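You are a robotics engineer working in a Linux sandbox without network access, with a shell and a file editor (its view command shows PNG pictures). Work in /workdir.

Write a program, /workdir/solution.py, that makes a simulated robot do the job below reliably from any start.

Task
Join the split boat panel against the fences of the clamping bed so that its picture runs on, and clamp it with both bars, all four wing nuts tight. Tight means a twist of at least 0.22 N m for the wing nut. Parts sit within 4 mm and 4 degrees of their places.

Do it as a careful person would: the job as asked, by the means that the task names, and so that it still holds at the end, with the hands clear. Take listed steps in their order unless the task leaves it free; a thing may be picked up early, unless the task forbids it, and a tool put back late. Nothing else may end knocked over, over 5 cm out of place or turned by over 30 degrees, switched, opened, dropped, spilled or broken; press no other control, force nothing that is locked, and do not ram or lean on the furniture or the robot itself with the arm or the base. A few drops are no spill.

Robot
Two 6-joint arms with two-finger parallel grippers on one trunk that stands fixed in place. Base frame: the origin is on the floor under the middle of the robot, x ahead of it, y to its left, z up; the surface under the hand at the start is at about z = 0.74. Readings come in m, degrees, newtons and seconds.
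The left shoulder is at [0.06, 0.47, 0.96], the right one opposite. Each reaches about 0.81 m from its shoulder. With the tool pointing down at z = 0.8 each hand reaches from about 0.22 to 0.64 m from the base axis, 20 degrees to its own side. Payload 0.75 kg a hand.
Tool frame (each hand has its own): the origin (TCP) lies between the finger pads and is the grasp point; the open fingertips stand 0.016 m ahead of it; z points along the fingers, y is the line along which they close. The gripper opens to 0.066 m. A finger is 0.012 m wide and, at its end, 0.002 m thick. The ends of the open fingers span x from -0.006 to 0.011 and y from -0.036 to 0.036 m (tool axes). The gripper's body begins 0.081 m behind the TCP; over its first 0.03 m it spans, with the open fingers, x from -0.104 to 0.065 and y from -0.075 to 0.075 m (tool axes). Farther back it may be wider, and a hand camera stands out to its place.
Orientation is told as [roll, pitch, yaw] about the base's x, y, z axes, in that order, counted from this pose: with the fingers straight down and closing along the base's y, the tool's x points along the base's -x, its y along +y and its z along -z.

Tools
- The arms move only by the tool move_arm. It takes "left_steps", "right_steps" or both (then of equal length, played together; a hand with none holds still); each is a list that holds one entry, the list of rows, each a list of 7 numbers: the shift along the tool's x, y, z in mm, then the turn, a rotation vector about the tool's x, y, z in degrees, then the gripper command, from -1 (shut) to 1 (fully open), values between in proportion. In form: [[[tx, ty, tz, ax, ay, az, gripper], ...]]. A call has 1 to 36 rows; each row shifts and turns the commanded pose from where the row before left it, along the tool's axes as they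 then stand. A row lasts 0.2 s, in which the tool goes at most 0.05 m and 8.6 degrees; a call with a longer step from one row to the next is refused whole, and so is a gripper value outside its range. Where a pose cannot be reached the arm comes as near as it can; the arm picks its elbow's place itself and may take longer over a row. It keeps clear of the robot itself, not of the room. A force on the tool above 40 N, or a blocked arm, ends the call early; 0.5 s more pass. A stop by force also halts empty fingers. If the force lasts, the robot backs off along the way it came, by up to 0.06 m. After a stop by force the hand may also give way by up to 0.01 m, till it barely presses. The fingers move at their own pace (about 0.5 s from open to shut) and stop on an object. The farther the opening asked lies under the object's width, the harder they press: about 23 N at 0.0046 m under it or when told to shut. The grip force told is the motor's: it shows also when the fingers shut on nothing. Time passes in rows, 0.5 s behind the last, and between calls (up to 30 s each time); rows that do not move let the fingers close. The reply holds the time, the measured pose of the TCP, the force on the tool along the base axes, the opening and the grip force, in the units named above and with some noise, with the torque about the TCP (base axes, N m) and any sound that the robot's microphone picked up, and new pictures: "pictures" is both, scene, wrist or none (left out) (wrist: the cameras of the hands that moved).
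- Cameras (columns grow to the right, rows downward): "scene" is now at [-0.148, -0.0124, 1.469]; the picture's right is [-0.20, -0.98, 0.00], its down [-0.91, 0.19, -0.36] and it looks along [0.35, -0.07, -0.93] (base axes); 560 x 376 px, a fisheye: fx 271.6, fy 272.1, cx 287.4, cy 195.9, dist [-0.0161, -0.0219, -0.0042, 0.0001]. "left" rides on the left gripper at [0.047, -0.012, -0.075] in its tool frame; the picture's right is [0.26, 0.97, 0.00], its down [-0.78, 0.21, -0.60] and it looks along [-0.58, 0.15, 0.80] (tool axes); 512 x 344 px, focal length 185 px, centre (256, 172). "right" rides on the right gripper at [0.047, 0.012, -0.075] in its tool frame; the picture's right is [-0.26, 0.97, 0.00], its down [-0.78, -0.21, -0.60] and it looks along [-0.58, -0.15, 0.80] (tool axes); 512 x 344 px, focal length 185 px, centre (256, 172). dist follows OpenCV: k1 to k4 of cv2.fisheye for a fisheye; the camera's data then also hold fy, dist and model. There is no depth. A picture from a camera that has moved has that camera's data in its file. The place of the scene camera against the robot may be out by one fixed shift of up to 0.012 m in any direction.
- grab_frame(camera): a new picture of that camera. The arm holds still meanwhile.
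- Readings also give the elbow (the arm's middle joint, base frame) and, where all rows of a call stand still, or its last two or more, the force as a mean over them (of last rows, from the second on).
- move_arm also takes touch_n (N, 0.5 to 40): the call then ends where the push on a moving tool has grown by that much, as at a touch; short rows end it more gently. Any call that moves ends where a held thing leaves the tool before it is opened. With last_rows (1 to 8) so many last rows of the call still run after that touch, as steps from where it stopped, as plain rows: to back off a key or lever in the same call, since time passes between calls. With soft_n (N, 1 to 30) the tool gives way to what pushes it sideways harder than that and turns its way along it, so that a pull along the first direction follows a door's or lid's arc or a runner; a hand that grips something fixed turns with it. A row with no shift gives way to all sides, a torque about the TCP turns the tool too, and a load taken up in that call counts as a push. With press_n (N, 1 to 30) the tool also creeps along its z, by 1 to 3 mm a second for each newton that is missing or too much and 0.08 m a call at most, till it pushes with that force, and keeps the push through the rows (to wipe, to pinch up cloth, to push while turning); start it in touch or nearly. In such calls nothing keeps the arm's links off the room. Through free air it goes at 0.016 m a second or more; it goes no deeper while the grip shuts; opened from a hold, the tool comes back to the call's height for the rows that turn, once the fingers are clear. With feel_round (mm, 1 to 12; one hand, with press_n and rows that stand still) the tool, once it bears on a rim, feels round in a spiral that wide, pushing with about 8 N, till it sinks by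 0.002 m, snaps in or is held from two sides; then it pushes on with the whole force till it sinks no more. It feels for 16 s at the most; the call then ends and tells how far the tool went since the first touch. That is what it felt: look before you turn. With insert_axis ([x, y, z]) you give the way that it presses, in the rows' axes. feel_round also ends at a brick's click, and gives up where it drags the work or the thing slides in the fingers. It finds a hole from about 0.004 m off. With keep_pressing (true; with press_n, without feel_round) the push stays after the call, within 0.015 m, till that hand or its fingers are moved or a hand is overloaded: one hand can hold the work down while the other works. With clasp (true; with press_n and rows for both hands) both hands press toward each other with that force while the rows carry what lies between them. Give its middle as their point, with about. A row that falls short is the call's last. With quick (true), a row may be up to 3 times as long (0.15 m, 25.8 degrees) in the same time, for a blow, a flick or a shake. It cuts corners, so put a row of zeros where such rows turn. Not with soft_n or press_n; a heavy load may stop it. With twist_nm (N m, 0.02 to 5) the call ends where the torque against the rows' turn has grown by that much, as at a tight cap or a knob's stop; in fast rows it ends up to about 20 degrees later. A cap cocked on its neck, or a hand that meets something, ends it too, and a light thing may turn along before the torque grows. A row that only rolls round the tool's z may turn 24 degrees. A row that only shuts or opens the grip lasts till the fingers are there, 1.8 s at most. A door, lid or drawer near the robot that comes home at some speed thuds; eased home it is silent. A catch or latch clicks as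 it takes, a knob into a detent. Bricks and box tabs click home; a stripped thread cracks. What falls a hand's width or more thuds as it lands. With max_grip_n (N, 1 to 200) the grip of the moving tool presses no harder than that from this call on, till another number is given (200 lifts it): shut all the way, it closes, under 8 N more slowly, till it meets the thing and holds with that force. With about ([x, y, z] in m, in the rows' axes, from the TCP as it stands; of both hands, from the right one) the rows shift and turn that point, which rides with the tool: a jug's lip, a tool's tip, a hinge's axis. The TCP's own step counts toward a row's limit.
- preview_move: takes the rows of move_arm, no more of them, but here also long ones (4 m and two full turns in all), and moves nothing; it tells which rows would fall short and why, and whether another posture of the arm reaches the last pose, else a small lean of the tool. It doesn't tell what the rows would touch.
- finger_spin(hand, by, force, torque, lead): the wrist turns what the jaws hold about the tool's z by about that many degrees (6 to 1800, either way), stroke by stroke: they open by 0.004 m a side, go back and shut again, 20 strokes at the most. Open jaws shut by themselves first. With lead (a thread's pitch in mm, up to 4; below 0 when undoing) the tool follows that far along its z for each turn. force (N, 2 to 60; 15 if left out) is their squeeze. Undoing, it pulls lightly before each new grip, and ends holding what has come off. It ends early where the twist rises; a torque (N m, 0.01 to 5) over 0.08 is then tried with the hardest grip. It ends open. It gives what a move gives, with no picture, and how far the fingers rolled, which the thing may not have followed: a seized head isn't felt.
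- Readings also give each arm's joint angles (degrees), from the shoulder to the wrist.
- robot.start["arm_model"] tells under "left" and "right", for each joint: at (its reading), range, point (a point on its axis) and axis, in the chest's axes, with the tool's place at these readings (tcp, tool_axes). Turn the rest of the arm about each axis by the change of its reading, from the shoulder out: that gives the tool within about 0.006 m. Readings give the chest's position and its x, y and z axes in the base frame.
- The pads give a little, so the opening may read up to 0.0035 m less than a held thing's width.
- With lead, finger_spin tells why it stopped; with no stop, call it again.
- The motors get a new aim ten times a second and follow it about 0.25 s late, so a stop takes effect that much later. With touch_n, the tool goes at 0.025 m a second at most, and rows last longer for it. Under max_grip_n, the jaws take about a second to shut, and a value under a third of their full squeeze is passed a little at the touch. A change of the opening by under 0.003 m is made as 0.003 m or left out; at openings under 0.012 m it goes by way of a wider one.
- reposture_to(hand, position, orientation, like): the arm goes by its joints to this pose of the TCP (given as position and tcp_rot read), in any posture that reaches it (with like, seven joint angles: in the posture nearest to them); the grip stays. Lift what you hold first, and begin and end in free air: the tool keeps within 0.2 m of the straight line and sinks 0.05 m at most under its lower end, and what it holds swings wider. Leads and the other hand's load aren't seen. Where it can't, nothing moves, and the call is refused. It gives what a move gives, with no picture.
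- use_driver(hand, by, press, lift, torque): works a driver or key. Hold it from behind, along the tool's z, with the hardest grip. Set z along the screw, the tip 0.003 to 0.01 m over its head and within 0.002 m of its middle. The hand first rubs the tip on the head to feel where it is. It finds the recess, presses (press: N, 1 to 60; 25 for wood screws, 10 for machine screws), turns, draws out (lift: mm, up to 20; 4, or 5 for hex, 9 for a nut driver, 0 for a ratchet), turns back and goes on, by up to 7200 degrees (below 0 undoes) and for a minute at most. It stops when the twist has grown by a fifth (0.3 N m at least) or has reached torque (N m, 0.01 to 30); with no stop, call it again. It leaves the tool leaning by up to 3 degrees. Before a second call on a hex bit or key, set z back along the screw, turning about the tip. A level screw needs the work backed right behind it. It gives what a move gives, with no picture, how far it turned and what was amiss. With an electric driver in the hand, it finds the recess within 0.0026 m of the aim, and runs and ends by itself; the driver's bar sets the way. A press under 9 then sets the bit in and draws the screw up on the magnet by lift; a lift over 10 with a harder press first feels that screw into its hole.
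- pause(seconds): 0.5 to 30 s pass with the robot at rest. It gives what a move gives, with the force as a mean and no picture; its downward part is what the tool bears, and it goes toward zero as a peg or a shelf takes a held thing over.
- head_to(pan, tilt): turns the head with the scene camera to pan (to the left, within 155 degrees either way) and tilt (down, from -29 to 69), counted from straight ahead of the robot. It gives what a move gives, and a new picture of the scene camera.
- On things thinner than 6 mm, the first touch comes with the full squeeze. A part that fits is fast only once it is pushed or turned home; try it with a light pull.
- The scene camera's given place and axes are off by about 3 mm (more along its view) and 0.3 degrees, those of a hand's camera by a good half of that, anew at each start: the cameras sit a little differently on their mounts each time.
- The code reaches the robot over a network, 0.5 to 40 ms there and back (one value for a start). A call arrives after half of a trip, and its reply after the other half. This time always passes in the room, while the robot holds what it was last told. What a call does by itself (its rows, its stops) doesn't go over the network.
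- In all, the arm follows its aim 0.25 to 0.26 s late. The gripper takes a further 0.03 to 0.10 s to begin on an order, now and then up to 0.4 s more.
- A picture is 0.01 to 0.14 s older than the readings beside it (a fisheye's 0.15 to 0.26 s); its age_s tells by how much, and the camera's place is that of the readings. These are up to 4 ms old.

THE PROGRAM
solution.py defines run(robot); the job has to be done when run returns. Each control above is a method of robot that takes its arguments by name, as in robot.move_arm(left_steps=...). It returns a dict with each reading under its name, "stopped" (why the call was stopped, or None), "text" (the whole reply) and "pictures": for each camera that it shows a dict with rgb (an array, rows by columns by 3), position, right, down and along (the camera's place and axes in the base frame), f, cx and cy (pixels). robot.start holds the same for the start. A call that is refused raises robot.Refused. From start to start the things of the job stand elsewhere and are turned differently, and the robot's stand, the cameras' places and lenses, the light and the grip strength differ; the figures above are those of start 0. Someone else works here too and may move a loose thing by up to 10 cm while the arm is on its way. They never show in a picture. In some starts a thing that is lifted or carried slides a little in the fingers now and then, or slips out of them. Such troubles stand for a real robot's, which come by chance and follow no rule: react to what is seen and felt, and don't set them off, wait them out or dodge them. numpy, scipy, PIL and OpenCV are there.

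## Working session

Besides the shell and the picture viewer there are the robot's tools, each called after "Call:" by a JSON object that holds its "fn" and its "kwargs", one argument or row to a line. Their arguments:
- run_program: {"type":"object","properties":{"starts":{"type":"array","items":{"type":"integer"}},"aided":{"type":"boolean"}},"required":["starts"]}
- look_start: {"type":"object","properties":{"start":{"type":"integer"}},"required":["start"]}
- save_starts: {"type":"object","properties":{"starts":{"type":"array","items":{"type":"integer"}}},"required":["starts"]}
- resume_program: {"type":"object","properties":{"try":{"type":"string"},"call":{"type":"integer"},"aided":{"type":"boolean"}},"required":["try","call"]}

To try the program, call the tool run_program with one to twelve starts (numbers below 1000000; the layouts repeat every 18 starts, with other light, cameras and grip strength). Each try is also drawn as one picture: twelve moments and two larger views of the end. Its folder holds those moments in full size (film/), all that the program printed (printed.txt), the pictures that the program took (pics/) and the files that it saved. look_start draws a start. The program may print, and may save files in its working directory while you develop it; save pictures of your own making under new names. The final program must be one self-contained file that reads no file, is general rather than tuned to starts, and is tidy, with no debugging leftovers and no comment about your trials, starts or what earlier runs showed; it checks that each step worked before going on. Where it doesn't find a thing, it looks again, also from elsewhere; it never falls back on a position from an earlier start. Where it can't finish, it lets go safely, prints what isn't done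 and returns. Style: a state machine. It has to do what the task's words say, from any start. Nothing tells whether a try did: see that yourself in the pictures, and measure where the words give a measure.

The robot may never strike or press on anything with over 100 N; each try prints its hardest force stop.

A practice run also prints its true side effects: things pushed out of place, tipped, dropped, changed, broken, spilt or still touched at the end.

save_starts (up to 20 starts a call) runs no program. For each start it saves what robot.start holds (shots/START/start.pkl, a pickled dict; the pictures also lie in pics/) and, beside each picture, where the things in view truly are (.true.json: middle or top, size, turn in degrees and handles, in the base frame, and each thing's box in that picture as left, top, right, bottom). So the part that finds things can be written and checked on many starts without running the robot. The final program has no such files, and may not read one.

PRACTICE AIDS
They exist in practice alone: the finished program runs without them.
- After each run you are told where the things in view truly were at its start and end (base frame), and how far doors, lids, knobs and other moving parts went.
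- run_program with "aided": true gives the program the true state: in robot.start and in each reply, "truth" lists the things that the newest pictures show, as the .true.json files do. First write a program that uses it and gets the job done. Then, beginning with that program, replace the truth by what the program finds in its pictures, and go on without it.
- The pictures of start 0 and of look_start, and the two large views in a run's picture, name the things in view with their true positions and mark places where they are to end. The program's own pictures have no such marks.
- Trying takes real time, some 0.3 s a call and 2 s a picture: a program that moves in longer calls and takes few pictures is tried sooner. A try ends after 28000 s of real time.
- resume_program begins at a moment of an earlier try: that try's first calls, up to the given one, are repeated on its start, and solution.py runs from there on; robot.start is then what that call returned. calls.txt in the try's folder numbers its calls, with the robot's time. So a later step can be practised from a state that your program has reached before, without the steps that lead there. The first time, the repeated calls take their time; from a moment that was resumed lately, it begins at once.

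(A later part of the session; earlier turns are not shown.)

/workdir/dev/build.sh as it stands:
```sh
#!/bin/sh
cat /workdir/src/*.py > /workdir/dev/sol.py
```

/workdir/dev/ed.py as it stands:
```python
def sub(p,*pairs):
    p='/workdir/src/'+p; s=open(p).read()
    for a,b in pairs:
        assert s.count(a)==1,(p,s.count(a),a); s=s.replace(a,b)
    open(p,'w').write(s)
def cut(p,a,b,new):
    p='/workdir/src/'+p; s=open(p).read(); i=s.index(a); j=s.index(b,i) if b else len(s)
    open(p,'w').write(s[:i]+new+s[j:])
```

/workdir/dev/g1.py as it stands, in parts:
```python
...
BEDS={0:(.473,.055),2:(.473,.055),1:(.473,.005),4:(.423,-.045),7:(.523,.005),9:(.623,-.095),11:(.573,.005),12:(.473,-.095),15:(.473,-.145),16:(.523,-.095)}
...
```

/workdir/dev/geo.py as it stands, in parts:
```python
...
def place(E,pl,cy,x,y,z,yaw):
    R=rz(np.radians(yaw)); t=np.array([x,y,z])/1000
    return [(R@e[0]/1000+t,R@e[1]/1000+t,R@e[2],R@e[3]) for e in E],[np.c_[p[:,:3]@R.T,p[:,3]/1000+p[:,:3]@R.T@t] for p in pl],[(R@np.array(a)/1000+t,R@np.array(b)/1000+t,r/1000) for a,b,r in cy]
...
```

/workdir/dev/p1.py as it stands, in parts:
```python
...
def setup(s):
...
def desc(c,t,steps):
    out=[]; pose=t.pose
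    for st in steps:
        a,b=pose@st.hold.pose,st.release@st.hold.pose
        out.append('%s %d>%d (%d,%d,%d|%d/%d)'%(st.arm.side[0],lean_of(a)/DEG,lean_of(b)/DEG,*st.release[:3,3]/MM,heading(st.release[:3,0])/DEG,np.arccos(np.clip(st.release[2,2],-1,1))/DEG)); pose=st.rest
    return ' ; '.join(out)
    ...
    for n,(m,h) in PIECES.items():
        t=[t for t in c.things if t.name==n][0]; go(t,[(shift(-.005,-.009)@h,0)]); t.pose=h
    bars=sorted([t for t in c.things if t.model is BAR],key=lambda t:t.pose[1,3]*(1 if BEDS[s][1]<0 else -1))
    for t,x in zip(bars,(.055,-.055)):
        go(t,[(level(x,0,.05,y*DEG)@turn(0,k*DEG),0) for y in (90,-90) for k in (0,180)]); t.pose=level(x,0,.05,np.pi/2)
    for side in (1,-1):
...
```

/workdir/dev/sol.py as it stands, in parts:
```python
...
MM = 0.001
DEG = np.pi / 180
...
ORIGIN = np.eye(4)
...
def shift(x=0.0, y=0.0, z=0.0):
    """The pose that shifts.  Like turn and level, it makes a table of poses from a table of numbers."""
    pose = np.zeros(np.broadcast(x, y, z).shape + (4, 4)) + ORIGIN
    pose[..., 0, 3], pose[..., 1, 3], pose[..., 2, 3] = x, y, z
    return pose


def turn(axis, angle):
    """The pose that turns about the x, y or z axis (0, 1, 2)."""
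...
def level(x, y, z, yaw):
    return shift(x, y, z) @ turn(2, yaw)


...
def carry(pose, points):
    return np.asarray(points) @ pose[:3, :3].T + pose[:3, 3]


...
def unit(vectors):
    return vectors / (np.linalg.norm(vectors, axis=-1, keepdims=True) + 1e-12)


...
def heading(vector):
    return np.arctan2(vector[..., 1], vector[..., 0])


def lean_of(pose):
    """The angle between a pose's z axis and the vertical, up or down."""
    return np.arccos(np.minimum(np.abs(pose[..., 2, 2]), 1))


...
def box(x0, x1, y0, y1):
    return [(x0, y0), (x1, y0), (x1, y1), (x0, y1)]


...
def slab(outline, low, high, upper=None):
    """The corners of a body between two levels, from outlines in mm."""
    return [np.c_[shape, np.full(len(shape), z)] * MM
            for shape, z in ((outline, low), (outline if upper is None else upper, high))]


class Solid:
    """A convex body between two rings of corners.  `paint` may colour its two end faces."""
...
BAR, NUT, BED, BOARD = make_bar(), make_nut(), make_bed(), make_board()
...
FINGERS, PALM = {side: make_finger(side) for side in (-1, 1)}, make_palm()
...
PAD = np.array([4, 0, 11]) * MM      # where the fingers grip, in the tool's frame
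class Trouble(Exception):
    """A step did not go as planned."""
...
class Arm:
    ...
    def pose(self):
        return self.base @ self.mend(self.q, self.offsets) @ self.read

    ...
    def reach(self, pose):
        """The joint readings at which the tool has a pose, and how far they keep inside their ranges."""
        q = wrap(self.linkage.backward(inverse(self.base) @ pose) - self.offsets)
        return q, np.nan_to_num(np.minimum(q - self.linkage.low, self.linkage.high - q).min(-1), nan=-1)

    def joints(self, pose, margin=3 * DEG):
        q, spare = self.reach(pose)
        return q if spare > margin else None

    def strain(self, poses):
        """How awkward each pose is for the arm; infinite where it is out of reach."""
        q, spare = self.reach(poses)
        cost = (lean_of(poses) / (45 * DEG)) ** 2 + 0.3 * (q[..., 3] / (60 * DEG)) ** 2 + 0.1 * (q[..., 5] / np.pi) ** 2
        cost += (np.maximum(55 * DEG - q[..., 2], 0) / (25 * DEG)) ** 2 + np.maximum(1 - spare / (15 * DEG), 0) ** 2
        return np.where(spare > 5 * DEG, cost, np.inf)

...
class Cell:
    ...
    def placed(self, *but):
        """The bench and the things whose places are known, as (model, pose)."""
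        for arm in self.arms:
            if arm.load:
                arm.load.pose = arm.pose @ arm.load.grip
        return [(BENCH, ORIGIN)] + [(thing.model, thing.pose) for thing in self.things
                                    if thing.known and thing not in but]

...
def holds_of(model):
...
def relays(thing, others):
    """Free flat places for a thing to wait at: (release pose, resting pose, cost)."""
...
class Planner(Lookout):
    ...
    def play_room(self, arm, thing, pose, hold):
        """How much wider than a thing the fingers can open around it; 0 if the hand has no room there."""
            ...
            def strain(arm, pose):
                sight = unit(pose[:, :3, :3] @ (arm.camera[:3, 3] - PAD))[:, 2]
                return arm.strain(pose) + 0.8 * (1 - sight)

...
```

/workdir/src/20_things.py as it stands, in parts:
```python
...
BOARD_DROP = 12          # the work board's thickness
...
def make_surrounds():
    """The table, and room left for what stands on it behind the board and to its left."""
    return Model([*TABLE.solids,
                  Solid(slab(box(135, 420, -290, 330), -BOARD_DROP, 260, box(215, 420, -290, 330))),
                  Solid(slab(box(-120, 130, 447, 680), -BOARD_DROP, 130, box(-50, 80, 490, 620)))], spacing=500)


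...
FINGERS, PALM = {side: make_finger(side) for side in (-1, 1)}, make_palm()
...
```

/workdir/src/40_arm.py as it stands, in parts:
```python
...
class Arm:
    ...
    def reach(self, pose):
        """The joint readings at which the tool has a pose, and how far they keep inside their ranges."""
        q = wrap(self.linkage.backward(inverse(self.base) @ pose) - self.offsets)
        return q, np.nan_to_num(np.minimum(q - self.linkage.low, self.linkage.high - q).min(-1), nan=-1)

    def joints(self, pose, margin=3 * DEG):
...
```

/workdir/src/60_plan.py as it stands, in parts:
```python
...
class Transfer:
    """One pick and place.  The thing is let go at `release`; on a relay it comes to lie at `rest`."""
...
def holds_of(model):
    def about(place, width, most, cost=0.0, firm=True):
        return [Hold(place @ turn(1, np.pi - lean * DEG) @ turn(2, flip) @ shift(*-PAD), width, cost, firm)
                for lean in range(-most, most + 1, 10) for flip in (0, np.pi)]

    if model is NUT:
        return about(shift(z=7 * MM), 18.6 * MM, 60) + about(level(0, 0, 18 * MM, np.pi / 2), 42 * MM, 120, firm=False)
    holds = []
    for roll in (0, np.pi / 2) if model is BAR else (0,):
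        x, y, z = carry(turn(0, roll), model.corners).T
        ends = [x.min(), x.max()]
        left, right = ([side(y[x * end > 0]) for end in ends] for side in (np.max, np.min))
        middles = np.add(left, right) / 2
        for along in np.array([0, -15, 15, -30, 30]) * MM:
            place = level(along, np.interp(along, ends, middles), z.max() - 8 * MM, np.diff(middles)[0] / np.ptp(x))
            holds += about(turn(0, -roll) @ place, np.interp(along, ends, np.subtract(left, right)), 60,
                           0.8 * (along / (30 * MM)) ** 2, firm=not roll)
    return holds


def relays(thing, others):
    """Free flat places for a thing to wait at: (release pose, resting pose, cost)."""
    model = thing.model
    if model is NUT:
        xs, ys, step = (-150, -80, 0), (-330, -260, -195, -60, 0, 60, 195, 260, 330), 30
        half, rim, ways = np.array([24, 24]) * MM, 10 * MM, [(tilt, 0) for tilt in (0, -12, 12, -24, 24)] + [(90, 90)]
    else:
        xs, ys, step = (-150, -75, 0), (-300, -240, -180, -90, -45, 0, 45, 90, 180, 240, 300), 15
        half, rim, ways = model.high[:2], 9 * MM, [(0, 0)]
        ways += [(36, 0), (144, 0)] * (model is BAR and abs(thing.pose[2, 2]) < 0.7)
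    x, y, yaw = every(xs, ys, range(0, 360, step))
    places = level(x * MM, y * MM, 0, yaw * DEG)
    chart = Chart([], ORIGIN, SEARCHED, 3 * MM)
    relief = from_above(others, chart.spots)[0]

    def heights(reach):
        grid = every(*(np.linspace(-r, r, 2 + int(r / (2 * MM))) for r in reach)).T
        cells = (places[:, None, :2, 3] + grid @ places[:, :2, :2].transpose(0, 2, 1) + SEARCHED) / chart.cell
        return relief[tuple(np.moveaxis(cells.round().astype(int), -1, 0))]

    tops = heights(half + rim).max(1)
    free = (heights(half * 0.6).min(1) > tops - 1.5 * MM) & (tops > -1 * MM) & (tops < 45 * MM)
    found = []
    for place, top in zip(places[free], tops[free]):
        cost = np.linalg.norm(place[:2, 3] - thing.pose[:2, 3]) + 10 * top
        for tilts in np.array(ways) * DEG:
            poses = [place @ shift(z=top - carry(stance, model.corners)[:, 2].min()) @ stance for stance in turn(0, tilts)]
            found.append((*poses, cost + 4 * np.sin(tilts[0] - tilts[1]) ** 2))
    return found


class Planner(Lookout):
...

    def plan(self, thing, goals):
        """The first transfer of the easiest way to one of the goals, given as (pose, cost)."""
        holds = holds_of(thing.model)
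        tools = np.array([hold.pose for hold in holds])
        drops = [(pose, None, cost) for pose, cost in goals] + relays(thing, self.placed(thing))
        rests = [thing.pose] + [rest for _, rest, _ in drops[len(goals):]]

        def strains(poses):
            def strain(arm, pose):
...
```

```bash
cd /workdir/dev; python3 - <<'E'
from ed import *
sub('60_plan.py',("""        ways += [(36, 0), (144, 0)] * (model is BAR and abs(thing.pose[2, 2]) < 0.7)
""","""        if model is BAR and abs(thing.pose[2, 2]) < 0.7:
            ways += [(36, 0), (144, 0)]
"""))
E
sh build.sh; sed -i 's/shift(-.005,-.009)@h/shift(-.005,-.014)@h/' p1.py; python3 p1.py 0 3 4 5 7 9 11 15
```

```text
--- 0
   sun p r 10>10 (-75,-45,30|75/0) ; l 0>0 (-3,50,30|0/0) 0.2s
   red s l 0>0 (-3,8,30|0/0) 0.1s
   white r 20>20 (-3,-33,30|0/0) 0.1s
   sprig l 20>20 (-3,-75,30|0/0) 0.2s
   bar l 19>19 (55,0,50|90/0) 0.3s
   bar l 20>20 (-55,0,50|-90/0) 0.3s
   nut FAIL 0.9s
   nut l 9>9 (0,330,9|29/90) ; l 30>35 (0,330,3|-59/24) ; l 9>9 (-55,115,69|-45/0) 1.2s
   nut r 30>35 (-80,-330,3|-30/24) ; r 9>9 (55,-115,69|-120/0) 5.2s
   nut r 30>35 (0,-330,3|-120/24) ; r 0>0 (-55,-115,69|-135/0) 0.5s
--- 3
   sun p r 20>20 (-3,50,30|0/0) 0.1s
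   red sail piece FAIL 0.1s
   white r 10>10 (-3,-33,30|0/0) 0.1s
   sprig l 29>29 (0,0,50|-14/0) ; r 20>20 (-3,-75,30|0/0) 0.2s
   bar r 40>40 (55,0,50|90/0) 0.2s
   bar l 0>54 (-150,0,15|90/36) ; r 9>9 (-55,0,50|-90/0) 0.5s
   nut FAIL 22.9s
   nut l 19>46 (-80,330,3|-59/24) ; l 9>9 (-55,115,69|75/0) 0.5s
   nut r 30>35 (-150,-330,3|-90/24) ; r 10>10 (55,-115,69|14/0) 0.5s
   nut r 19>46 (-80,-330,3|-59/24) ; r 0>0 (-55,-115,69|29/0) 0.5s
--- 4
   sun p r 10>10 (-3,50,30|0/0) 0.1s
   red sail piece FAIL 1.1s
   white r 0>0 (-3,-33,30|0/0) 0.1s
   sprig l 9>9 (0,45,50|180/0) ; r 9>9 (-3,-75,30|0/0) 0.2s
   bar r 10>10 (55,0,50|90/0) 0.2s
   bar l 15>10 (-55,0,50|-90/0) 0.2s
   nut FAIL 1.3s
   nut l 19>46 (0,330,3|-149/24) ; l 10>10 (-55,115,69|135/0) 0.6s
   nut FAIL 0.7s
   nut r 30>35 (0,-330,3|-90/24) ; r 0>0 (-55,-115,69|-135/0) 0.5s
--- 5
   sun p r 10>10 (-3,50,30|0/0) 0.1s
   red sail piece FAIL 0.1s
   white r 0>0 (-3,-33,30|0/0) 0.1s
   sprig l 0>0 (-75,300,10|-105/0) ; r 49>49 (0,-300,10|90/0) ; r 0>0 (-3,-75,30|0/0) 0.4s
   bar r 20>20 (55,0,50|90/0) 0.2s
   bar r 9>9 (-55,0,50|90/0) 0.2s
   nut FAIL 28.6s
   nut l 0>65 (-150,195,3|90/24) ; r 10>10 (-55,115,69|29/0) 0.7s
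   nut r 30>35 (-80,-330,3|-90/24) ; r 0>0 (55,-115,69|45/0) 0.6s
   nut r 0>65 (0,-330,3|180/24) ; r 10>10 (-55,-115,69|-149/0) 2.1s
--- 7
   sun p r 9>9 (-75,-45,30|-105/0) ; l 20>20 (-3,50,30|0/0) 0.1s
   red sail piece FAIL 1.0s
   white r 20>20 (-3,-33,30|0/0) 0.1s
   sprig l 20>20 (0,45,50|14/0) ; r 40>40 (0,-300,10|119/0) ; r 10>10 (-3,-75,30|0/0) 0.5s
   bar FAIL 0.5s
   bar r 20>20 (-55,0,50|90/0) 0.3s
   nut l 19>46 (-150,330,3|-90/24) ; l 9>9 (55,115,69|165/0) 6.3s
   nut l 9>9 (0,330,9|0/90) ; l 30>35 (0,330,3|180/24) ; l 0>0 (-55,115,69|135/0) 1.8s
   nut r 40>25 (-80,-330,3|-120/24) ; r 10>10 (55,-115,69|45/0) 19.0s
   nut FAIL 0.7s
--- 9
   sun p r 0>0 (0,-300,10|-14/0) ; r 40>40 (-3,50,30|0/0) 0.2s
   red sail piece FAIL 0.1s
   white r 20>20 (-3,-33,30|0/0) 0.1s
   sprig piece FAIL 0.1s
   bar FAIL 0.2s
   bar r 20>20 (-55,0,50|90/0) 0.3s
   nut FAIL 25.9s
--- 11
   sun piece FAIL 0.1s
   red sail piece FAIL 0.1s
   white sail piece FAIL 0.7s
   sprig l 40>40 (0,0,50|0/0) ; r 40>40 (-75,-300,10|75/0) ; r 20>20 (-3,-75,30|0/0) 0.8s
   bar FAIL 0.2s
   bar r 29>29 (-55,0,50|90/0) 0.3s
   nut FAIL 26.9s
   nut l 0>65 (-150,195,3|119/24) ; l 10>10 (-55,115,69|-90/0) 3.5s
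   nut FAIL 26.9s
--- 15
   sun p r 0>0 (-3,50,30|0/0) 0.1s
   red sail piece FAIL 0.1s
   white r 0>0 (-3,-33,30|0/0) 0.1s
   sprig l 10>10 (0,240,10|-135/0) ; r 29>29 (0,-300,10|-14/0) ; r 9>9 (-3,-75,30|0/0) 0.4s
   bar r 10>10 (55,0,50|90/0) 0.2s
   bar r 10>10 (-55,0,50|-90/0) 0.3s
   nut FAIL 26.7s
   nut r 19>46 (-80,-330,3|-90/24) ; r 0>0 (55,-115,69|29/0) 0.5s
   nut r 19>46 (0,-260,3|-120/24) ; r 10>10 (-55,-115,69|-149/0) 0.6s
```

```bash
cd /workdir/dev; cat > p2.py <<'E'
from p1 import *
def why(c,t,pose,tag):
    H=holds_of(t.model)
    for a in c.arms:
        s=a.strain(pose@np.array([h.pose for h in H])); ok=[(round(lean_of(pose@h.pose)/DEG),h.firm) for h,x in zip(H,s) if np.isfinite(x) and c.play_room(a,t,pose,h)]
        print(tag,a.side,'reach',np.isfinite(s).sum(),'clear',len(ok),sorted(set(ok)))
for s in (0,3,5,7,11):
    c=setup(s); print('--',s)
    if s==11:
        t=[t for t in c.things if t.name=='sun piece'][0]; why(c,t,t.pose,'sun'); why(c,t,shift(-.005,-.014)@PIECES[t.name][1],'goal')
        why(c,t,level(-.075,0,.03,np.pi/2),'relay'); print(len(relays(t,c.placed(t))))
    for t in c.things:
        if t.model is NUT: why(c,t,t.pose,'nut %s %d'%((t.pose[:2,3]/MM).round(),heading(t.pose[:3,2])/DEG))
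print(c.arms[0].linkage.low/DEG,c.arms[0].linkage.high/DEG,c.arms[0].linkage.upper,c.arms[0].linkage.fore,c.arms[0].linkage.hand,c.arms[0].linkage.crank/DEG)
E
python3 p2.py | grep -v 'reach 0'
```

```text
-- 0
nut [ -54. -382.] -82 right reach 40 clear 19 [(0, False), (10, False), (20, False), (30, False), (40, False), (50, False), (60, False)]
nut [-36. 415.] -176 left reach 22 clear 0 []
nut [  23. -396.] 104 right reach 30 clear 15 [(0, False), (10, False), (20, False), (30, False), (40, False)]
nut [112. 379.] -42 left reach 10 clear 2 [(10, False), (30, False)]
-- 3
nut [-137. -381.] -67 right reach 36 clear 19 [(0, False), (10, False), (20, False), (30, False), (40, False), (50, False), (60, False)]
nut [-56. 382.] 170 left reach 38 clear 10 [(0, False), (10, False), (20, False), (30, False), (40, False), (50, False)]
nut [ -6. 370.] -33 left reach 10 clear 10 [(0, False), (10, False), (20, False)]
nut [  71. -348.] -153 right reach 37 clear 12 [(0, False), (10, False), (20, False), (30, False), (40, False), (50, False)]
-- 5
nut [-139.  335.] 38 left reach 30 clear 15 [(0, False), (10, False), (20, False), (30, False), (40, False)]
nut [ -81. -373.] 93 right reach 40 clear 16 [(0, False), (10, False), (20, False), (30, False), (40, False), (50, False)]
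nut [ 69. 396.] -95 left reach 8 clear 2 [(0, False), (10, False)]
nut [ 101. -382.] -62 right reach 8 clear 8 [(0, False), (10, False), (20, False), (30, False)]
-- 7
nut [-98. 402.] -138 left reach 37 clear 12 [(0, False), (10, False), (20, False), (30, False), (40, False), (50, False)]
nut [-103. -388.] 21 right reach 8 clear 6 [(0, False), (10, False), (20, False), (30, False)]
nut [ 92. 351.] 15 left reach 8 clear 7 [(0, False), (10, False), (20, False), (30, False)]
nut [ 140. -386.] 121 right reach 8 clear 0 []
-- 11
sun right reach 77 clear 55 [(0, True), (10, True), (20, True), (30, True), (40, True), (50, True)]
goal left reach 39 clear 24 [(20, True), (30, True), (40, True), (50, True), (60, True)]
relay left reach 48 clear 20 [(10, True), (20, True), (30, True), (40, True)]
relay right reach 42 clear 13 [(20, True), (30, True), (40, True)]
18
nut [-42. 371.] 24 left reach 13 clear 12 [(0, False), (10, False), (20, False), (30, False)]
nut [ -18. -360.] -128 right reach 40 clear 18 [(0, False), (10, False), (20, False), (30, False), (40, False), (50, False), (60, False)]
nut [ 32. 375.] 47 left reach 10 clear 9 [(0, False), (10, False), (20, False), (30, False)]
[-175. -104.   22. -175.    9. -175.] [175.  70. 178. 175. 126. 175.] 0.30585038826197364 0.30006602606759736 0.19971935309328437 11.2251871913084
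```

```bash
cd /workdir/dev; python3 - <<'E'
from ed import *
sub('20_things.py',("""                  Solid(slab(box(135, 420, -290, 330), -BOARD_DROP, 260, box(215, 420, -290, 330))),
                  Solid(slab(box(-120, 130, 447, 680), -BOARD_DROP, 130, box(-50, 80, 490, 620)))], spacing=500)""",
"""                  Solid(slab(box(138, 420, -265, 305), -BOARD_DROP, 260, box(215, 420, -265, 305))),
                  Solid(slab(box(-110, 120, 470, 660), -BOARD_DROP, 100, box(-40, 60, 520, 600)))], spacing=500)"""))
sub('60_plan.py',("""        return about(shift(z=7 * MM), 18.6 * MM, 60) + about(level(0, 0, 18 * MM, np.pi / 2), 42 * MM, 120, firm=False)
""","""        by_boss = about(shift(z=7 * MM), 18.6 * MM, 60)
        by_wing_tips = about(level(0, 0, 18 * MM, np.pi / 2), 42 * MM, 140, firm=False)
        by_faces = [about(shift(z=5.5 * MM) @ turn(0, side), 11 * MM, 40, 0.5, False) for side in (-np.pi / 2, np.pi / 2)]
        return sum(by_faces, by_boss + by_wing_tips)
"""),
("""        xs, ys, step = (-150, -75, 0), (-300, -240, -180, -90, -45, 0, 45, 90, 180, 240, 300), 15
""","""        xs, ys, step = (-150, -110, -70, -35, 0), (-300, -240, *range(-200, 201, 25), 240, 300), 15
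"""),
("heights(half * 0.6).min(1)","heights(np.minimum(half * 0.6, 14 * MM)).min(1)"),
("""        cost = np.linalg.norm(place[:2, 3] - thing.pose[:2, 3]) + 10 * top
""","""        cost = np.linalg.norm(place[:2, 3] - thing.pose[:2, 3]) + 10 * top + 2 * loose
"""),
("for place, top in zip(places[free], tops[free]):","for place, top, loose in zip(places[free], tops[free], overhang[free]):"),
("""    found = []
    for place, top""","""    overhang = np.mean(heights(half) < tops[:, None] - 1.5 * MM, 1)
    found = []
    for place, top"""),
)
cut('60_plan.py','    def plan(self',None,'''    def strains(self, thing, poses):
        """How awkward each hold is for each arm, with a thing at each of these poses."""
        tools = np.array([hold.pose for hold in holds_of(thing.model)])
        table = np.zeros((2, len(poses), len(tools)), np.float32)
        for first in range(0, len(poses), 40):
            part = np.array(poses[first:first + 40])[:, None]
            tool = part @ tools
            bottom, hand_bottom = ((pose[..., 2, :3] @ model.corners.T).min(-1) + pose[..., 2, 3]
                                   for pose, model in ((part, thing.model), (tool, PALM)))
            possible = (hand_bottom > bottom + 4 * MM) & (tool[..., 2, 2] < -np.cos(62 * DEG))
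            for arm, rows in zip(self.arms, table[:, first:first + 40]):
                sight = tool[possible][:, 2, :3] @ unit(arm.camera[:3, 3] - PAD)
                rows[:], rows[possible] = np.inf, arm.strain(tool[possible]) + 0.8 * (1 - sight)
        return table

    def plan(self, thing, goals):
        """The transfers of the easiest way to one of the goals, which are given as (pose, cost)."""
        holds = holds_of(thing.model)
        releases, rests, costs = zip(*((pose, None, cost) for pose, cost in goals), *relays(thing, self.placed(thing)))
        starts = (thing.pose, *rests[len(goals):])
        put = self.strains(thing, releases) + np.float32(costs)[:, None]
        put[:, :len(goals)] += np.where([hold.firm for hold in holds], 0.5 * put[:, :len(goals)], np.inf)
        get = self.strains(thing, starts) + np.float32([4 + hold.cost for hold in holds])

        @functools.cache
        def clear(taking, a, k, h):
            table, poses = (get, starts) if taking else (put, releases)
            extra = self.play_room(self.arms[a], thing, poses[k], holds[h])
            table[a, k, h] += np.inf if not extra else 0.7 * (taking and extra < 10 * MM)
            return extra > 0

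        for a, h in np.argwhere(np.isfinite(get[:, 0])):
            clear(True, a, 0, h)
        for _ in range(600):
            ahead = np.where(np.arange(len(releases)) < len(goals), 0, np.inf).astype(np.float32)
            for _ in range(4):
                onward = put + ahead[:, None]
                totals = get + onward.min(1)[:, None]
                ahead[len(goals):] = totals.min((0, 2))[1:]
            if not np.isfinite(totals[:, 0].min()):
                break
            steps, start = [], 0
            while len(steps) < 4:
                a, h = np.unravel_index(totals[:, start].argmin(), totals[:, start].shape)
                k = onward[a, :, h].argmin()
                if not clear(True, a, start, h) & clear(False, a, k, h):
                    break
                steps.append(Transfer(self.arms[a], holds[h], releases[k], rests[k]))
                if k < len(goals):
                    return steps
                start = k - len(goals) + 1
        raise Trouble(f'neither arm can bring the {thing.name} to its place')


''')
E
sh build.sh; python3 p1.py 0 3 4 5 7 9 11 15
```

```text
--- 0
   sun p r 10>10 (-70,-25,30|75/0) ; l 0>0 (-3,50,30|0/0) 1.3s
   red s l 0>0 (-3,8,30|0/0) 1.2s
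   white r 20>20 (-3,-33,30|0/0) 1.1s
   sprig l 20>20 (-3,-75,30|0/0) 1.2s
   bar l 19>19 (55,0,50|90/0) 1.6s
   bar l 20>20 (-55,0,50|-90/0) 1.7s
   nut l 0>0 (0,330,9|29/90) ; l 30>35 (-80,330,3|-90/24) ; l 0>0 (55,115,69|-30/0) 0.7s
   nut l 9>9 (0,330,9|29/90) ; l 30>35 (0,330,3|-59/24) ; l 9>9 (-55,115,69|-45/0) 0.7s
   nut r 30>35 (-80,-330,3|-30/24) ; r 9>9 (55,-115,69|-120/0) 4.8s
   nut r 30>35 (0,-330,3|-120/24) ; r 0>0 (-55,-115,69|-135/0) 0.6s
--- 3
   sun p r 20>20 (-3,50,30|0/0) 1.1s
   red sail piece FAIL 1.6s
   white r 10>10 (-3,-33,30|0/0) 1.1s
   sprig l 20>20 (-70,25,50|-14/0) ; r 10>10 (-3,-75,30|0/0) 1.0s
   bar r 40>40 (55,0,50|90/0) 1.5s
   bar l 0>54 (-150,0,15|90/36) ; r 9>9 (-55,0,50|-90/0) 2.0s
   nut FAIL 9.8s
   nut l 19>46 (-80,330,3|-59/24) ; l 9>9 (-55,115,69|75/0) 0.6s
   nut r 30>35 (-150,-330,3|-90/24) ; r 10>10 (55,-115,69|14/0) 0.7s
   nut r 19>46 (-80,-330,3|-59/24) ; r 0>0 (-55,-115,69|29/0) 0.6s
--- 4
   sun p r 10>10 (-3,50,30|0/0) 1.5s
   red s l 19>19 (-35,0,30|180/0) ; r 0>0 (-3,8,30|0/0) 1.5s
   white r 0>0 (-3,-33,30|0/0) 1.4s
   sprig l 9>9 (0,50,50|180/0) ; r 9>9 (-3,-75,30|0/0) 1.4s
   bar r 10>10 (55,0,50|90/0) 1.5s
   bar l 15>10 (-55,0,50|-90/0) 1.6s
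   nut FAIL 0.6s
   nut l 19>46 (0,330,3|-149/24) ; l 10>10 (-55,115,69|135/0) 0.7s
   nut r 36>0 (-80,-330,9|90/90) ; r 40>25 (-80,-330,3|-30/24) ; r 0>0 (55,-115,69|29/0) 0.6s
   nut r 30>35 (0,-330,3|-90/24) ; r 0>0 (-55,-115,69|-135/0) 0.7s
--- 5
   sun p r 10>10 (-3,50,30|0/0) 0.6s
   red sail piece FAIL 0.8s
   white r 0>0 (-3,-33,30|0/0) 1.0s
   sprig l 29>29 (-70,50,50|-45/0) ; r 0>0 (-3,-75,30|0/0) 1.1s
   bar r 20>20 (55,0,50|90/0) 2.1s
   bar r 9>9 (-55,0,50|90/0) 2.4s
   nut FAIL 11.1s
   nut l 9>9 (-150,260,9|-30/90) ; r 30>35 (-150,0,3|0/24) ; r 9>9 (-55,115,69|-149/0) 0.6s
   nut r 30>35 (-80,-330,3|-90/24) ; r 0>0 (55,-115,69|45/0) 0.7s
   nut r 9>9 (0,-330,9|29/90) ; r 30>35 (0,-330,3|-149/24) ; r 10>10 (-55,-115,69|-149/0) 0.6s
--- 7
   sun p r 9>9 (-70,-25,30|-105/0) ; l 20>20 (-3,50,30|0/0) 1.2s
   red sail piece FAIL 1.6s
   white r 20>20 (-3,-33,30|0/0) 1.0s
   sprig l 9>9 (-70,0,50|90/0) ; r 20>20 (-3,-75,30|0/0) 1.1s
   bar FAIL 2.2s
   bar r 20>20 (-55,0,50|90/0) 1.6s
   nut l 19>46 (-150,330,3|-90/24) ; l 9>9 (55,115,69|165/0) 5.9s
   nut l 9>9 (0,330,9|0/90) ; l 30>35 (0,330,3|180/24) ; l 0>0 (-55,115,69|135/0) 0.6s
   nut FAIL 10.9s
   nut r 10>9 (0,-330,9|180/90) ; r 30>35 (0,-330,3|0/24) ; r 0>0 (-55,-115,69|45/0) 0.8s
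--- 9
   sun p r 50>50 (-3,50,30|0/0) 0.9s
   red sail piece FAIL 0.7s
   white r 20>20 (-3,-33,30|0/0) 1.1s
   sprig l 50>50 (-70,0,50|-30/0) ; r 20>20 (-3,-75,30|0/0) 1.2s
   bar FAIL 1.9s
   bar r 20>20 (-55,0,50|90/0) 1.3s
   nut FAIL 10.4s
--- 11
   sun p r 20>20 (-70,-50,30|-14/0) ; l 29>29 (-3,50,30|0/0) 1.1s
   red sail piece FAIL 1.0s
   white sail piece FAIL 1.3s
   sprig l 29>29 (-70,-25,49|0/0) ; r 20>20 (-3,-75,30|0/0) 1.3s
   bar FAIL 1.4s
   bar r 29>29 (-55,0,50|90/0) 1.4s
   nut FAIL 9.7s
   nut l 10>56 (-150,330,3|-59/24) ; l 9>9 (-55,115,69|90/0) 0.6s
   nut FAIL 11.3s
--- 15
   sun p r 0>0 (-3,50,30|0/0) 1.1s
   red s l 10>10 (-35,200,10|0/0) ; r 29>29 (-35,-50,30|150/0) ; r 0>0 (-3,8,30|0/0) 1.1s
   white r 0>0 (-3,-33,30|0/0) 1.4s
   sprig l 20>20 (-70,50,50|-45/0) ; r 0>0 (-3,-75,30|0/0) 0.8s
   bar r 10>10 (55,0,50|90/0) 1.5s
   bar r 10>10 (-55,0,50|-90/0) 1.7s
   nut FAIL 10.7s
   nut r 19>46 (-80,-330,3|-90/24) ; r 0>0 (55,-115,69|29/0) 0.6s
   nut r 19>46 (0,-260,3|-120/24) ; r 10>10 (-55,-115,69|-149/0) 0.7s
```

```bash
cd /workdir/dev; cat > p2.py <<'E'
from p1 import *
def why(c,t,pose,tag):
    H=holds_of(t.model)
    for a in c.arms:
        s=a.strain(pose@np.array([h.pose for h in H])); ok=[int(round(lean_of(pose@h.pose)/DEG)) for h,x in zip(H,s) if np.isfinite(x) and c.play_room(a,t,pose,h)]
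        print(tag,a.side,'reach',np.isfinite(s).sum(),sorted(set((lean_of(pose@np.array([h.pose for h in H]))[np.isfinite(s)]/DEG).round().astype(int).tolist())),'clear',len(ok),sorted(set(ok)))
for s in (3,5,7,11,9):
    c=setup(s); print('--',s); T={t.name:t for t in c.things}
    T['sun piece'].pose=PIECES['sun piece'][1]
    t=T['red sail piece']; why(c,t,t.pose,'red'); why(c,t,shift(-.005,-.014)@PIECES[t.name][1],'goal')
    for n,(m,h) in PIECES.items(): T[n].pose=h
    why(c,T['bar'],level(.055,0,.05,np.pi/2),'farbar')
    for side,a in zip((1,-1),c.arms):
        H=[h for h in holds_of(NUT) if h.firm]; r=[]
        for y in range(0,360,15):
            P=level(.055,side*.115,.069,y*DEG)
            for h in H:
                for b in c.arms:
                    if np.isfinite(b.strain(P@h.pose)): r.append((b.side[0],int(round(lean_of(P@h.pose)/DEG)),bool(c.play_room(b,T['nut'],P,h))))
        print('stud',side,sorted(set(r)))
E
python3 p2.py | grep -v 'reach 0'
```

```text
-- 3
red left reach 81 [0, 10, 20, 30, 40, 50, 60] clear 63 [0, 10, 20, 30, 40, 50]
goal right reach 50 [10, 20, 30, 40, 50, 60] clear 0 []
farbar right reach 56 [30, 40, 50, 60, 90] clear 7 [30, 40, 50, 60]
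stud 1 [('l', 20, False), ('l', 20, True), ('l', 30, True), ('l', 40, True), ('l', 50, True), ('l', 60, False), ('l', 60, True), ('r', 50, True), ('r', 60, False), ('r', 60, True)]
stud -1 [('r', 10, False), ('r', 10, True), ('r', 20, True), ('r', 30, True), ('r', 40, True), ('r', 50, True), ('r', 60, False), ('r', 60, True)]
-- 5
red left reach 54 [10, 20, 30, 40, 50, 60] clear 33 [10, 20, 30, 40, 50]
goal right reach 73 [0, 10, 20, 30, 40, 50, 60] clear 13 [0, 10]
farbar right reach 125 [0, 10, 20, 30, 40, 50, 60, 90] clear 36 [10, 20, 30, 40, 50, 60]
stud 1 [('l', 40, True), ('l', 50, True), ('l', 60, False), ('l', 60, True), ('r', 30, True), ('r', 40, True), ('r', 50, True), ('r', 60, False), ('r', 60, True)]
stud -1 [('r', 0, True), ('r', 10, False), ('r', 10, True), ('r', 20, False), ('r', 20, True), ('r', 30, True), ('r', 40, False), ('r', 40, True), ('r', 50, True), ('r', 60, False), ('r', 60, True)]
-- 7
red left reach 83 [0, 10, 20, 30, 40, 50, 60] clear 64 [0, 10, 20, 30, 40, 50]
goal left reach 42 [20, 30, 40, 50, 60] clear 0 []
goal right reach 23 [30, 40, 50, 60] clear 0 []
farbar left reach 16 [90] clear 0 []
farbar right reach 11 [90] clear 0 []
stud 1 [('l', 10, False), ('l', 10, True), ('l', 20, False), ('l', 20, True), ('l', 30, True), ('l', 40, True), ('l', 50, True), ('l', 60, False), ('l', 60, True)]
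stud -1 [('r', 10, False), ('r', 10, True), ('r', 20, False), ('r', 20, True), ('r', 30, True), ('r', 40, True), ('r', 50, True), ('r', 60, False), ('r', 60, True)]
-- 11
red left reach 63 [0, 10, 20, 30, 40, 50, 60] clear 44 [0, 10, 20, 30, 40, 50]
goal left reach 13 [30, 40, 50, 60] clear 0 []
stud 1 [('l', 20, False), ('l', 20, True), ('l', 30, True), ('l', 40, True), ('l', 50, True), ('l', 60, False), ('l', 60, True)]
stud -1 [('r', 30, True), ('r', 40, True), ('r', 50, True), ('r', 60, False), ('r', 60, True)]
-- 9
red left reach 35 [20, 30, 40, 50, 60] clear 13 [20, 30, 40, 50]
goal right reach 32 [30, 40, 50, 60] clear 0 []
stud 1 []
stud -1 [('r', 30, True), ('r', 40, True), ('r', 50, True), ('r', 60, False), ('r', 60, True)]
```

```bash
cd /workdir/dev; cat > p3.py <<'E'
from p1 import *
for s in range(18):
    c=setup(s); print(s,BEDS[s],[np.round(a.shoulder/MM) for a in c.arms],np.round(c.arms[0].linkage.shoulder,3))
c=setup(7); P=level(.055,0,.05,np.pi/2)
for h in holds_of(BAR)[:130]:
    T=P@h.pose
    if lean_of(T)>45*DEG and T[2,0]<0 and abs(h.pose[0,3])>.015:
        for a in c.arms:
            q,sp=a.reach(T)
            if np.isfinite(q).all(): print(a.side,(T[:3,3]/MM).round(),(q/DEG).round())
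E
python3 p3.py
```

```text
0 (0.473, 0.055) [array([-413.,  415.,  208.]), array([-413., -525.,  208.])] [0.06 0.47 0.96]
1 (0.473, 0.005) [array([-413.,  465.,  208.]), array([-413., -475.,  208.])] [0.06 0.47 0.96]
2 (0.473, 0.055) [array([-413.,  415.,  208.]), array([-413., -525.,  208.])] [0.06 0.47 0.96]
3 (0.523, -0.045) [array([-463.,  515.,  208.]), array([-463., -425.,  208.])] [0.06 0.47 0.96]
4 (0.423, -0.045) [array([-363.,  515.,  208.]), array([-363., -425.,  208.])] [0.06 0.47 0.96]
5 (0.523, -0.145) [array([-463.,  615.,  208.]), array([-463., -325.,  208.])] [0.06 0.47 0.96]
6 (0.523, -0.045) [array([-463.,  515.,  208.]), array([-463., -425.,  208.])] [0.06 0.47 0.96]
7 (0.523, 0.005) [array([-463.,  465.,  208.]), array([-463., -475.,  208.])] [0.06 0.47 0.96]
8 (0.523, -0.045) [array([-463.,  515.,  208.]), array([-463., -425.,  208.])] [0.06 0.47 0.96]
9 (0.623, -0.095) [array([-563.,  565.,  208.]), array([-563., -375.,  208.])] [0.06 0.47 0.96]
10 (0.523, -0.045) [array([-463.,  515.,  208.]), array([-463., -425.,  208.])] [0.06 0.47 0.96]
11 (0.573, 0.005) [array([-513.,  465.,  208.]), array([-513., -475.,  208.])] [0.06 0.47 0.96]
12 (0.473, -0.095) [array([-413.,  565.,  208.]), array([-413., -375.,  208.])] [0.06 0.47 0.96]
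13 (0.523, -0.145) [array([-463.,  615.,  208.]), array([-463., -325.,  208.])] [0.06 0.47 0.96]
14 (0.523, -0.045) [array([-463.,  515.,  208.]), array([-463., -425.,  208.])] [0.06 0.47 0.96]
15 (0.473, -0.145) [array([-413.,  615.,  208.]), array([-413., -325.,  208.])] [0.06 0.47 0.96]
16 (0.523, -0.095) [array([-463.,  565.,  208.]), array([-463., -375.,  208.])] [0.06 0.47 0.96]
17 (0.523, -0.145) [array([-463.,  615.,  208.]), array([-463., -325.,  208.])] [0.06 0.47 0.96]
right [ 55. -21.  62.] [ 30.  72.  28.  50.  60. -78.]
right [ 55. -23.  61.] [ 28.  71.  37.  65.  57. -92.]
left [55. 23. 61.] [ 27.  69.  41.  66.  57. -95.]
left [55. 21. 62.] [ 29.  69.  34.  51.  59. -81.]
right [ 55. -36.  62.] [ 29.  68.  36.  52.  59. -82.]
right [ 55. -38.  61.] [ 27.  68.  42.  67.  57. -96.]
left [55. 38. 61.] [ 26.  66.  46.  68.  57. -98.]
left [55. 36. 62.] [ 28.  66.  40.  53.  58. -85.]
```

```bash
cd /workdir/dev; cat > p4.py <<'E'
from p1 import *
import collections
for s in (3,15,0):
  c=setup(s)
  for t in c.things:
    if t.name in PIECES: t.pose=PIECES[t.name][1]
  for t,x in zip([t for t in c.things if t.model is BAR],(.055,-.055)): t.pose=level(x,0,.05,np.pi/2)
  side=1 if s else -1
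  t=[t for t in c.things if t.model is NUT and t.pose[1,3]*side>0][0]
  C=collections.Counter(); f=c.play_room
  def g(arm,thing,pose,hold):
    r=f(arm,thing,pose,hold); T=pose@hold.pose
    if not r: C[(arm.side,round(pose[2,3]/MM),round(hold.width/MM),round(lean_of(T)/DEG),'reach' if arm.joints(shift(z=HOVER)@T) is None or arm.joints(T@shift(z=-APPROACH)) is None else 'room')]+=1
    return r
  c.play_room=g
  try: print(desc(c,t,c.plan(t,[(level(.055,side*.115,.069,y*DEG),0) for y in range(0,360,15)])))
  except Trouble: pass
  print(C.most_common(12))
E
python3 p4.py
```

```text
[(('left', 0, 19, 20, 'room'), 275), (('left', 0, 19, 30, 'room'), 241), (('left', 0, 19, 40, 'room'), 51), (('left', 4, 42, 46, 'room'), 11), (('left', 9, 11, 40, 'room'), 4), (('left', 40, 19, 30, 'room'), 4), (('left', 4, 42, 46, 'reach'), 3), (('left', 4, 42, 56, 'room'), 3), (('left', 4, 42, 26, 'room'), 3), (('left', 9, 11, 30, 'room'), 2), (('left', 0, 19, 40, 'reach'), 2), (('left', 40, 19, 40, 'room'), 2)]
[(('left', 0, 19, 30, 'room'), 257), (('right', 0, 19, 20, 'room'), 124), (('right', 0, 19, 30, 'room'), 109), (('left', 0, 19, 40, 'room'), 66), (('left', 0, 42, 50, 'room'), 13), (('right', 0, 19, 40, 'room'), 8), (('right', 40, 19, 20, 'room'), 5), (('left', 2, 42, 28, 'reach'), 4), (('left', 2, 42, 38, 'reach'), 3), (('left', 0, 42, 40, 'reach'), 3), (('left', 9, 42, 50, 'room'), 1), (('left', 9, 42, 40, 'room'), 1)]
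r 30>35 (-80,-330,3|-30/24) ; r 9>9 (55,-115,69|-120/0)
[(('right', 0, 19, 20, 'room'), 192), (('right', 4, 42, 36, 'room'), 8), (('right', 2, 42, 38, 'room'), 7), (('right', 2, 42, 48, 'room'), 5), (('right', 4, 42, 26, 'room'), 4), (('right', 9, 11, 40, 'room'), 3), (('right', 4, 42, 46, 'room'), 3), (('right', 9, 11, 30, 'room'), 1), (('right', 2, 42, 38, 'reach'), 1), (('right', 4, 42, 46, 'reach'), 1)]
```

```bash
cd /workdir/dev; python3 - <<'E'
from ed import *
sub('40_arm.py',("""        return q, np.nan_to_num(np.minimum(q - self.linkage.low, self.linkage.high - q).min(-1), nan=-1)
""","""        spare = np.minimum(q - self.linkage.low, self.linkage.high - q) * (1, 2, 1, 1, 1, 1)
        return q, np.nan_to_num(spare.min(-1), nan=-1)
"""))
sub('60_plan.py',("""        by_boss = about(shift(z=7 * MM), 18.6 * MM, 60)
""","""        by_boss = about(ORIGIN, 18.6 * MM, 60)
        for hold in by_boss:
            hold.pose[2, 3] += 2.8 * MM - carry(hold.pose, FINGERS[1].corners)[:, 2].min()
"""),
("np.array([0, -15, 15, -30, 30]) * MM","np.array([0, -15, 15, -30, 30, -45, 45]) * MM"),
("0.8 * (along / (30 * MM)) ** 2","(along / (30 * MM)) ** 2"),
)
E
sh build.sh; python3 - <<'E'
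import re
s=open('p1.py').read()
s=s.replace("[(shift(-.005,-.014)@h,0)]","[(shift(-.005,-g*MM)@h,g/30) for g in (14,20,27)]")
s=s.replace("[(level(x,0,.05,y*DEG)@turn(0,k*DEG),0) for y in (90,-90) for k in (0,180)]","[(level(x,0,.079,y*DEG)@turn(0,(k+t)*DEG),(t/6)**2) for y in (90,-90) for k in (0,180) for t in range(-24,25,4)]")
open('p1.py','w').write(s)
E
python3 p1.py 3 5 7 9 11 15 12 | cut -c1-170
```

```text
--- 3
   sun p r 20>20 (-3,37,30|0/0) 1.9s
   red s l 40>40 (-3,2,30|0/0) 1.8s
   white r 10>10 (-3,-33,30|0/0) 1.4s
   sprig l 20>20 (-70,25,50|-14/0) ; r 10>10 (-3,-75,30|0/0) 1.5s
   bar r 29>30 (55,0,79|90/4) 2.3s
   bar l 0>54 (-150,0,15|90/36) ; r 9>9 (-55,0,79|-90/0) 3.9s
   nut l 19>46 (-80,330,3|-149/24) ; l 29>29 (55,115,69|-59/0) 0.8s
   nut l 19>46 (-80,330,3|-149/24) ; l 10>10 (-55,115,69|-105/0) 0.9s
   nut r 30>35 (-150,-330,3|-90/24) ; r 10>10 (55,-115,69|14/0) 0.9s
   nut r 19>46 (-80,-330,3|-90/24) ; r 0>0 (-55,-115,69|-149/0) 0.9s
--- 5
   sun p r 10>10 (-3,50,30|0/0) 1.0s
   red s l 20>20 (-35,200,10|0/0) ; r 40>40 (-3,-4,30|0/0) 1.4s
   white r 0>0 (-3,-33,30|0/0) 1.8s
   sprig l 29>29 (-70,50,50|-45/0) ; r 0>0 (-3,-75,30|0/0) 1.7s
   bar r 20>20 (55,0,79|90/0) 2.9s
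   bar r 9>9 (-55,0,79|90/0) 3.2s
   nut l 30>35 (-150,260,3|-90/24) ; r 29>29 (55,115,69|-149/0) 0.9s
   nut l 9>9 (-80,330,9|119/90) ; l 40>25 (-150,195,3|29/24) ; r 10>10 (-55,115,69|29/0) 0.8s
   nut r 30>35 (-80,-330,3|-90/24) ; r 0>0 (55,-115,69|45/0) 0.9s
   nut r 9>9 (0,-330,9|29/90) ; r 30>35 (0,-330,3|-120/24) ; r 0>0 (-55,-115,69|-149/0) 0.8s
--- 7
   sun p r 40>40 (-3,37,30|0/0) 2.0s
   red s l 29>29 (-3,2,30|0/0) 1.7s
   white r 20>20 (-3,-33,30|0/0) 1.8s
   sprig l 9>9 (-70,0,50|90/0) ; r 20>20 (-3,-75,30|0/0) 2.1s
   bar l 0>53 (-150,240,15|90/144) ; l 40>40 (55,0,79|-90/4) 4.4s
   bar r 20>20 (-55,0,79|90/0) 2.9s
   nut l 19>46 (-80,330,3|-90/24) ; l 19>19 (55,115,69|119/0) 0.7s
   nut l 9>9 (0,330,9|-90/90) ; l 19>46 (-80,330,3|-120/24) ; l 0>0 (-55,115,69|135/0) 0.6s
   nut r 40>25 (-80,-330,3|-120/24) ; r 20>20 (55,-115,69|14/0) 0.6s
   nut r 10>9 (0,-330,9|180/90) ; r 40>25 (0,-330,3|-120/24) ; r 0>0 (-55,-115,69|-135/0) 0.7s
--- 9
   sun p r 29>29 (-3,37,30|0/0) 0.9s
   red s l 29>29 (-70,300,10|-75/0) ; l 50>50 (-70,-25,30|-30/0) ; r 29>29 (-3,2,30|0/0) 0.8s
   white r 20>20 (-3,-33,30|0/0) 1.0s
   sprig l 40>40 (-70,50,50|-14/0) ; r 29>29 (-3,-88,30|0/0) 0.9s
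   bar r 40>43 (55,0,79|-90/19) 2.0s
   bar r 20>20 (-55,0,79|90/0) 1.9s
   nut r 10>56 (-150,-330,3|-30/24) ; r 29>29 (55,-115,69|-135/0) 0.6s
--- 11
   sun p r 20>20 (-70,-50,30|-14/0) ; l 29>29 (-3,50,30|0/0) 1.3s
   red s l 9>9 (-35,200,10|0/0) ; l 29>29 (-3,2,30|0/0) 1.2s
   white r 9>9 (-70,-300,10|-105/0) ; r 29>29 (-3,-39,30|0/0) 1.3s
   sprig l 20>20 (-70,0,50|0/0) ; r 20>20 (-3,-88,30|0/0) 1.7s
   bar l 40>42 (55,0,79|-90/15) 2.8s
   bar r 29>29 (-55,0,79|90/0) 2.7s
   nut l 19>46 (-80,330,3|180/24) ; l 29>29 (55,115,69|-45/0) 0.7s
   nut l 10>56 (-150,330,3|-149/24) ; l 10>10 (-55,115,69|-90/0) 0.6s
   nut r 19>46 (-80,-330,3|-120/24) ; r 29>29 (55,-115,69|45/0) 0.7s
--- 15
   sun p r 0>0 (-3,50,30|0/0) 1.5s
   red s r 40>40 (-3,-4,30|0/0) 1.3s
   white r 0>0 (-3,-33,30|0/0) 1.8s
   sprig l 20>20 (-70,50,50|-45/0) ; r 0>0 (-3,-75,30|0/0) 1.0s
   bar r 10>10 (55,0,79|90/0) 1.9s
   bar r 10>10 (-55,0,79|-90/0) 2.4s
   nut l 40>25 (-80,195,3|29/24) ; r 20>20 (55,115,69|59/0) 0.7s
   nut r 19>46 (-80,-330,3|-90/24) ; r 0>0 (55,-115,69|29/0) 0.8s
   nut r 19>46 (0,-260,3|-120/24) ; r 10>10 (-55,-115,69|-149/0) 0.9s
--- 12
   sun p r 10>10 (-3,50,30|0/0) 1.1s
   red s l 29>29 (-70,-25,30|-30/0) ; r 0>0 (-3,8,30|0/0) 1.3s
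   white r 0>0 (-3,-33,30|0/0) 1.8s
   sprig l 19>19 (-35,50,50|150/0) ; r 9>9 (-3,-75,30|0/0) 1.2s
   bar r 0>54 (-150,-240,15|-90/36) ; r 10>10 (55,0,79|90/0) 2.9s
   bar r 9>9 (-55,0,79|90/0) 2.5s
   nut l 30>35 (-80,330,3|-90/24) ; l 19>19 (55,115,69|119/0) 0.7s
   nut l 10>56 (-80,330,3|180/24) ; l 10>10 (-55,115,69|14/0) 0.7s
   nut FAIL 0.6s
   nut r 19>46 (0,-330,3|-120/24) ; r 0>0 (-55,-115,69|-149/0) 0.9s
```

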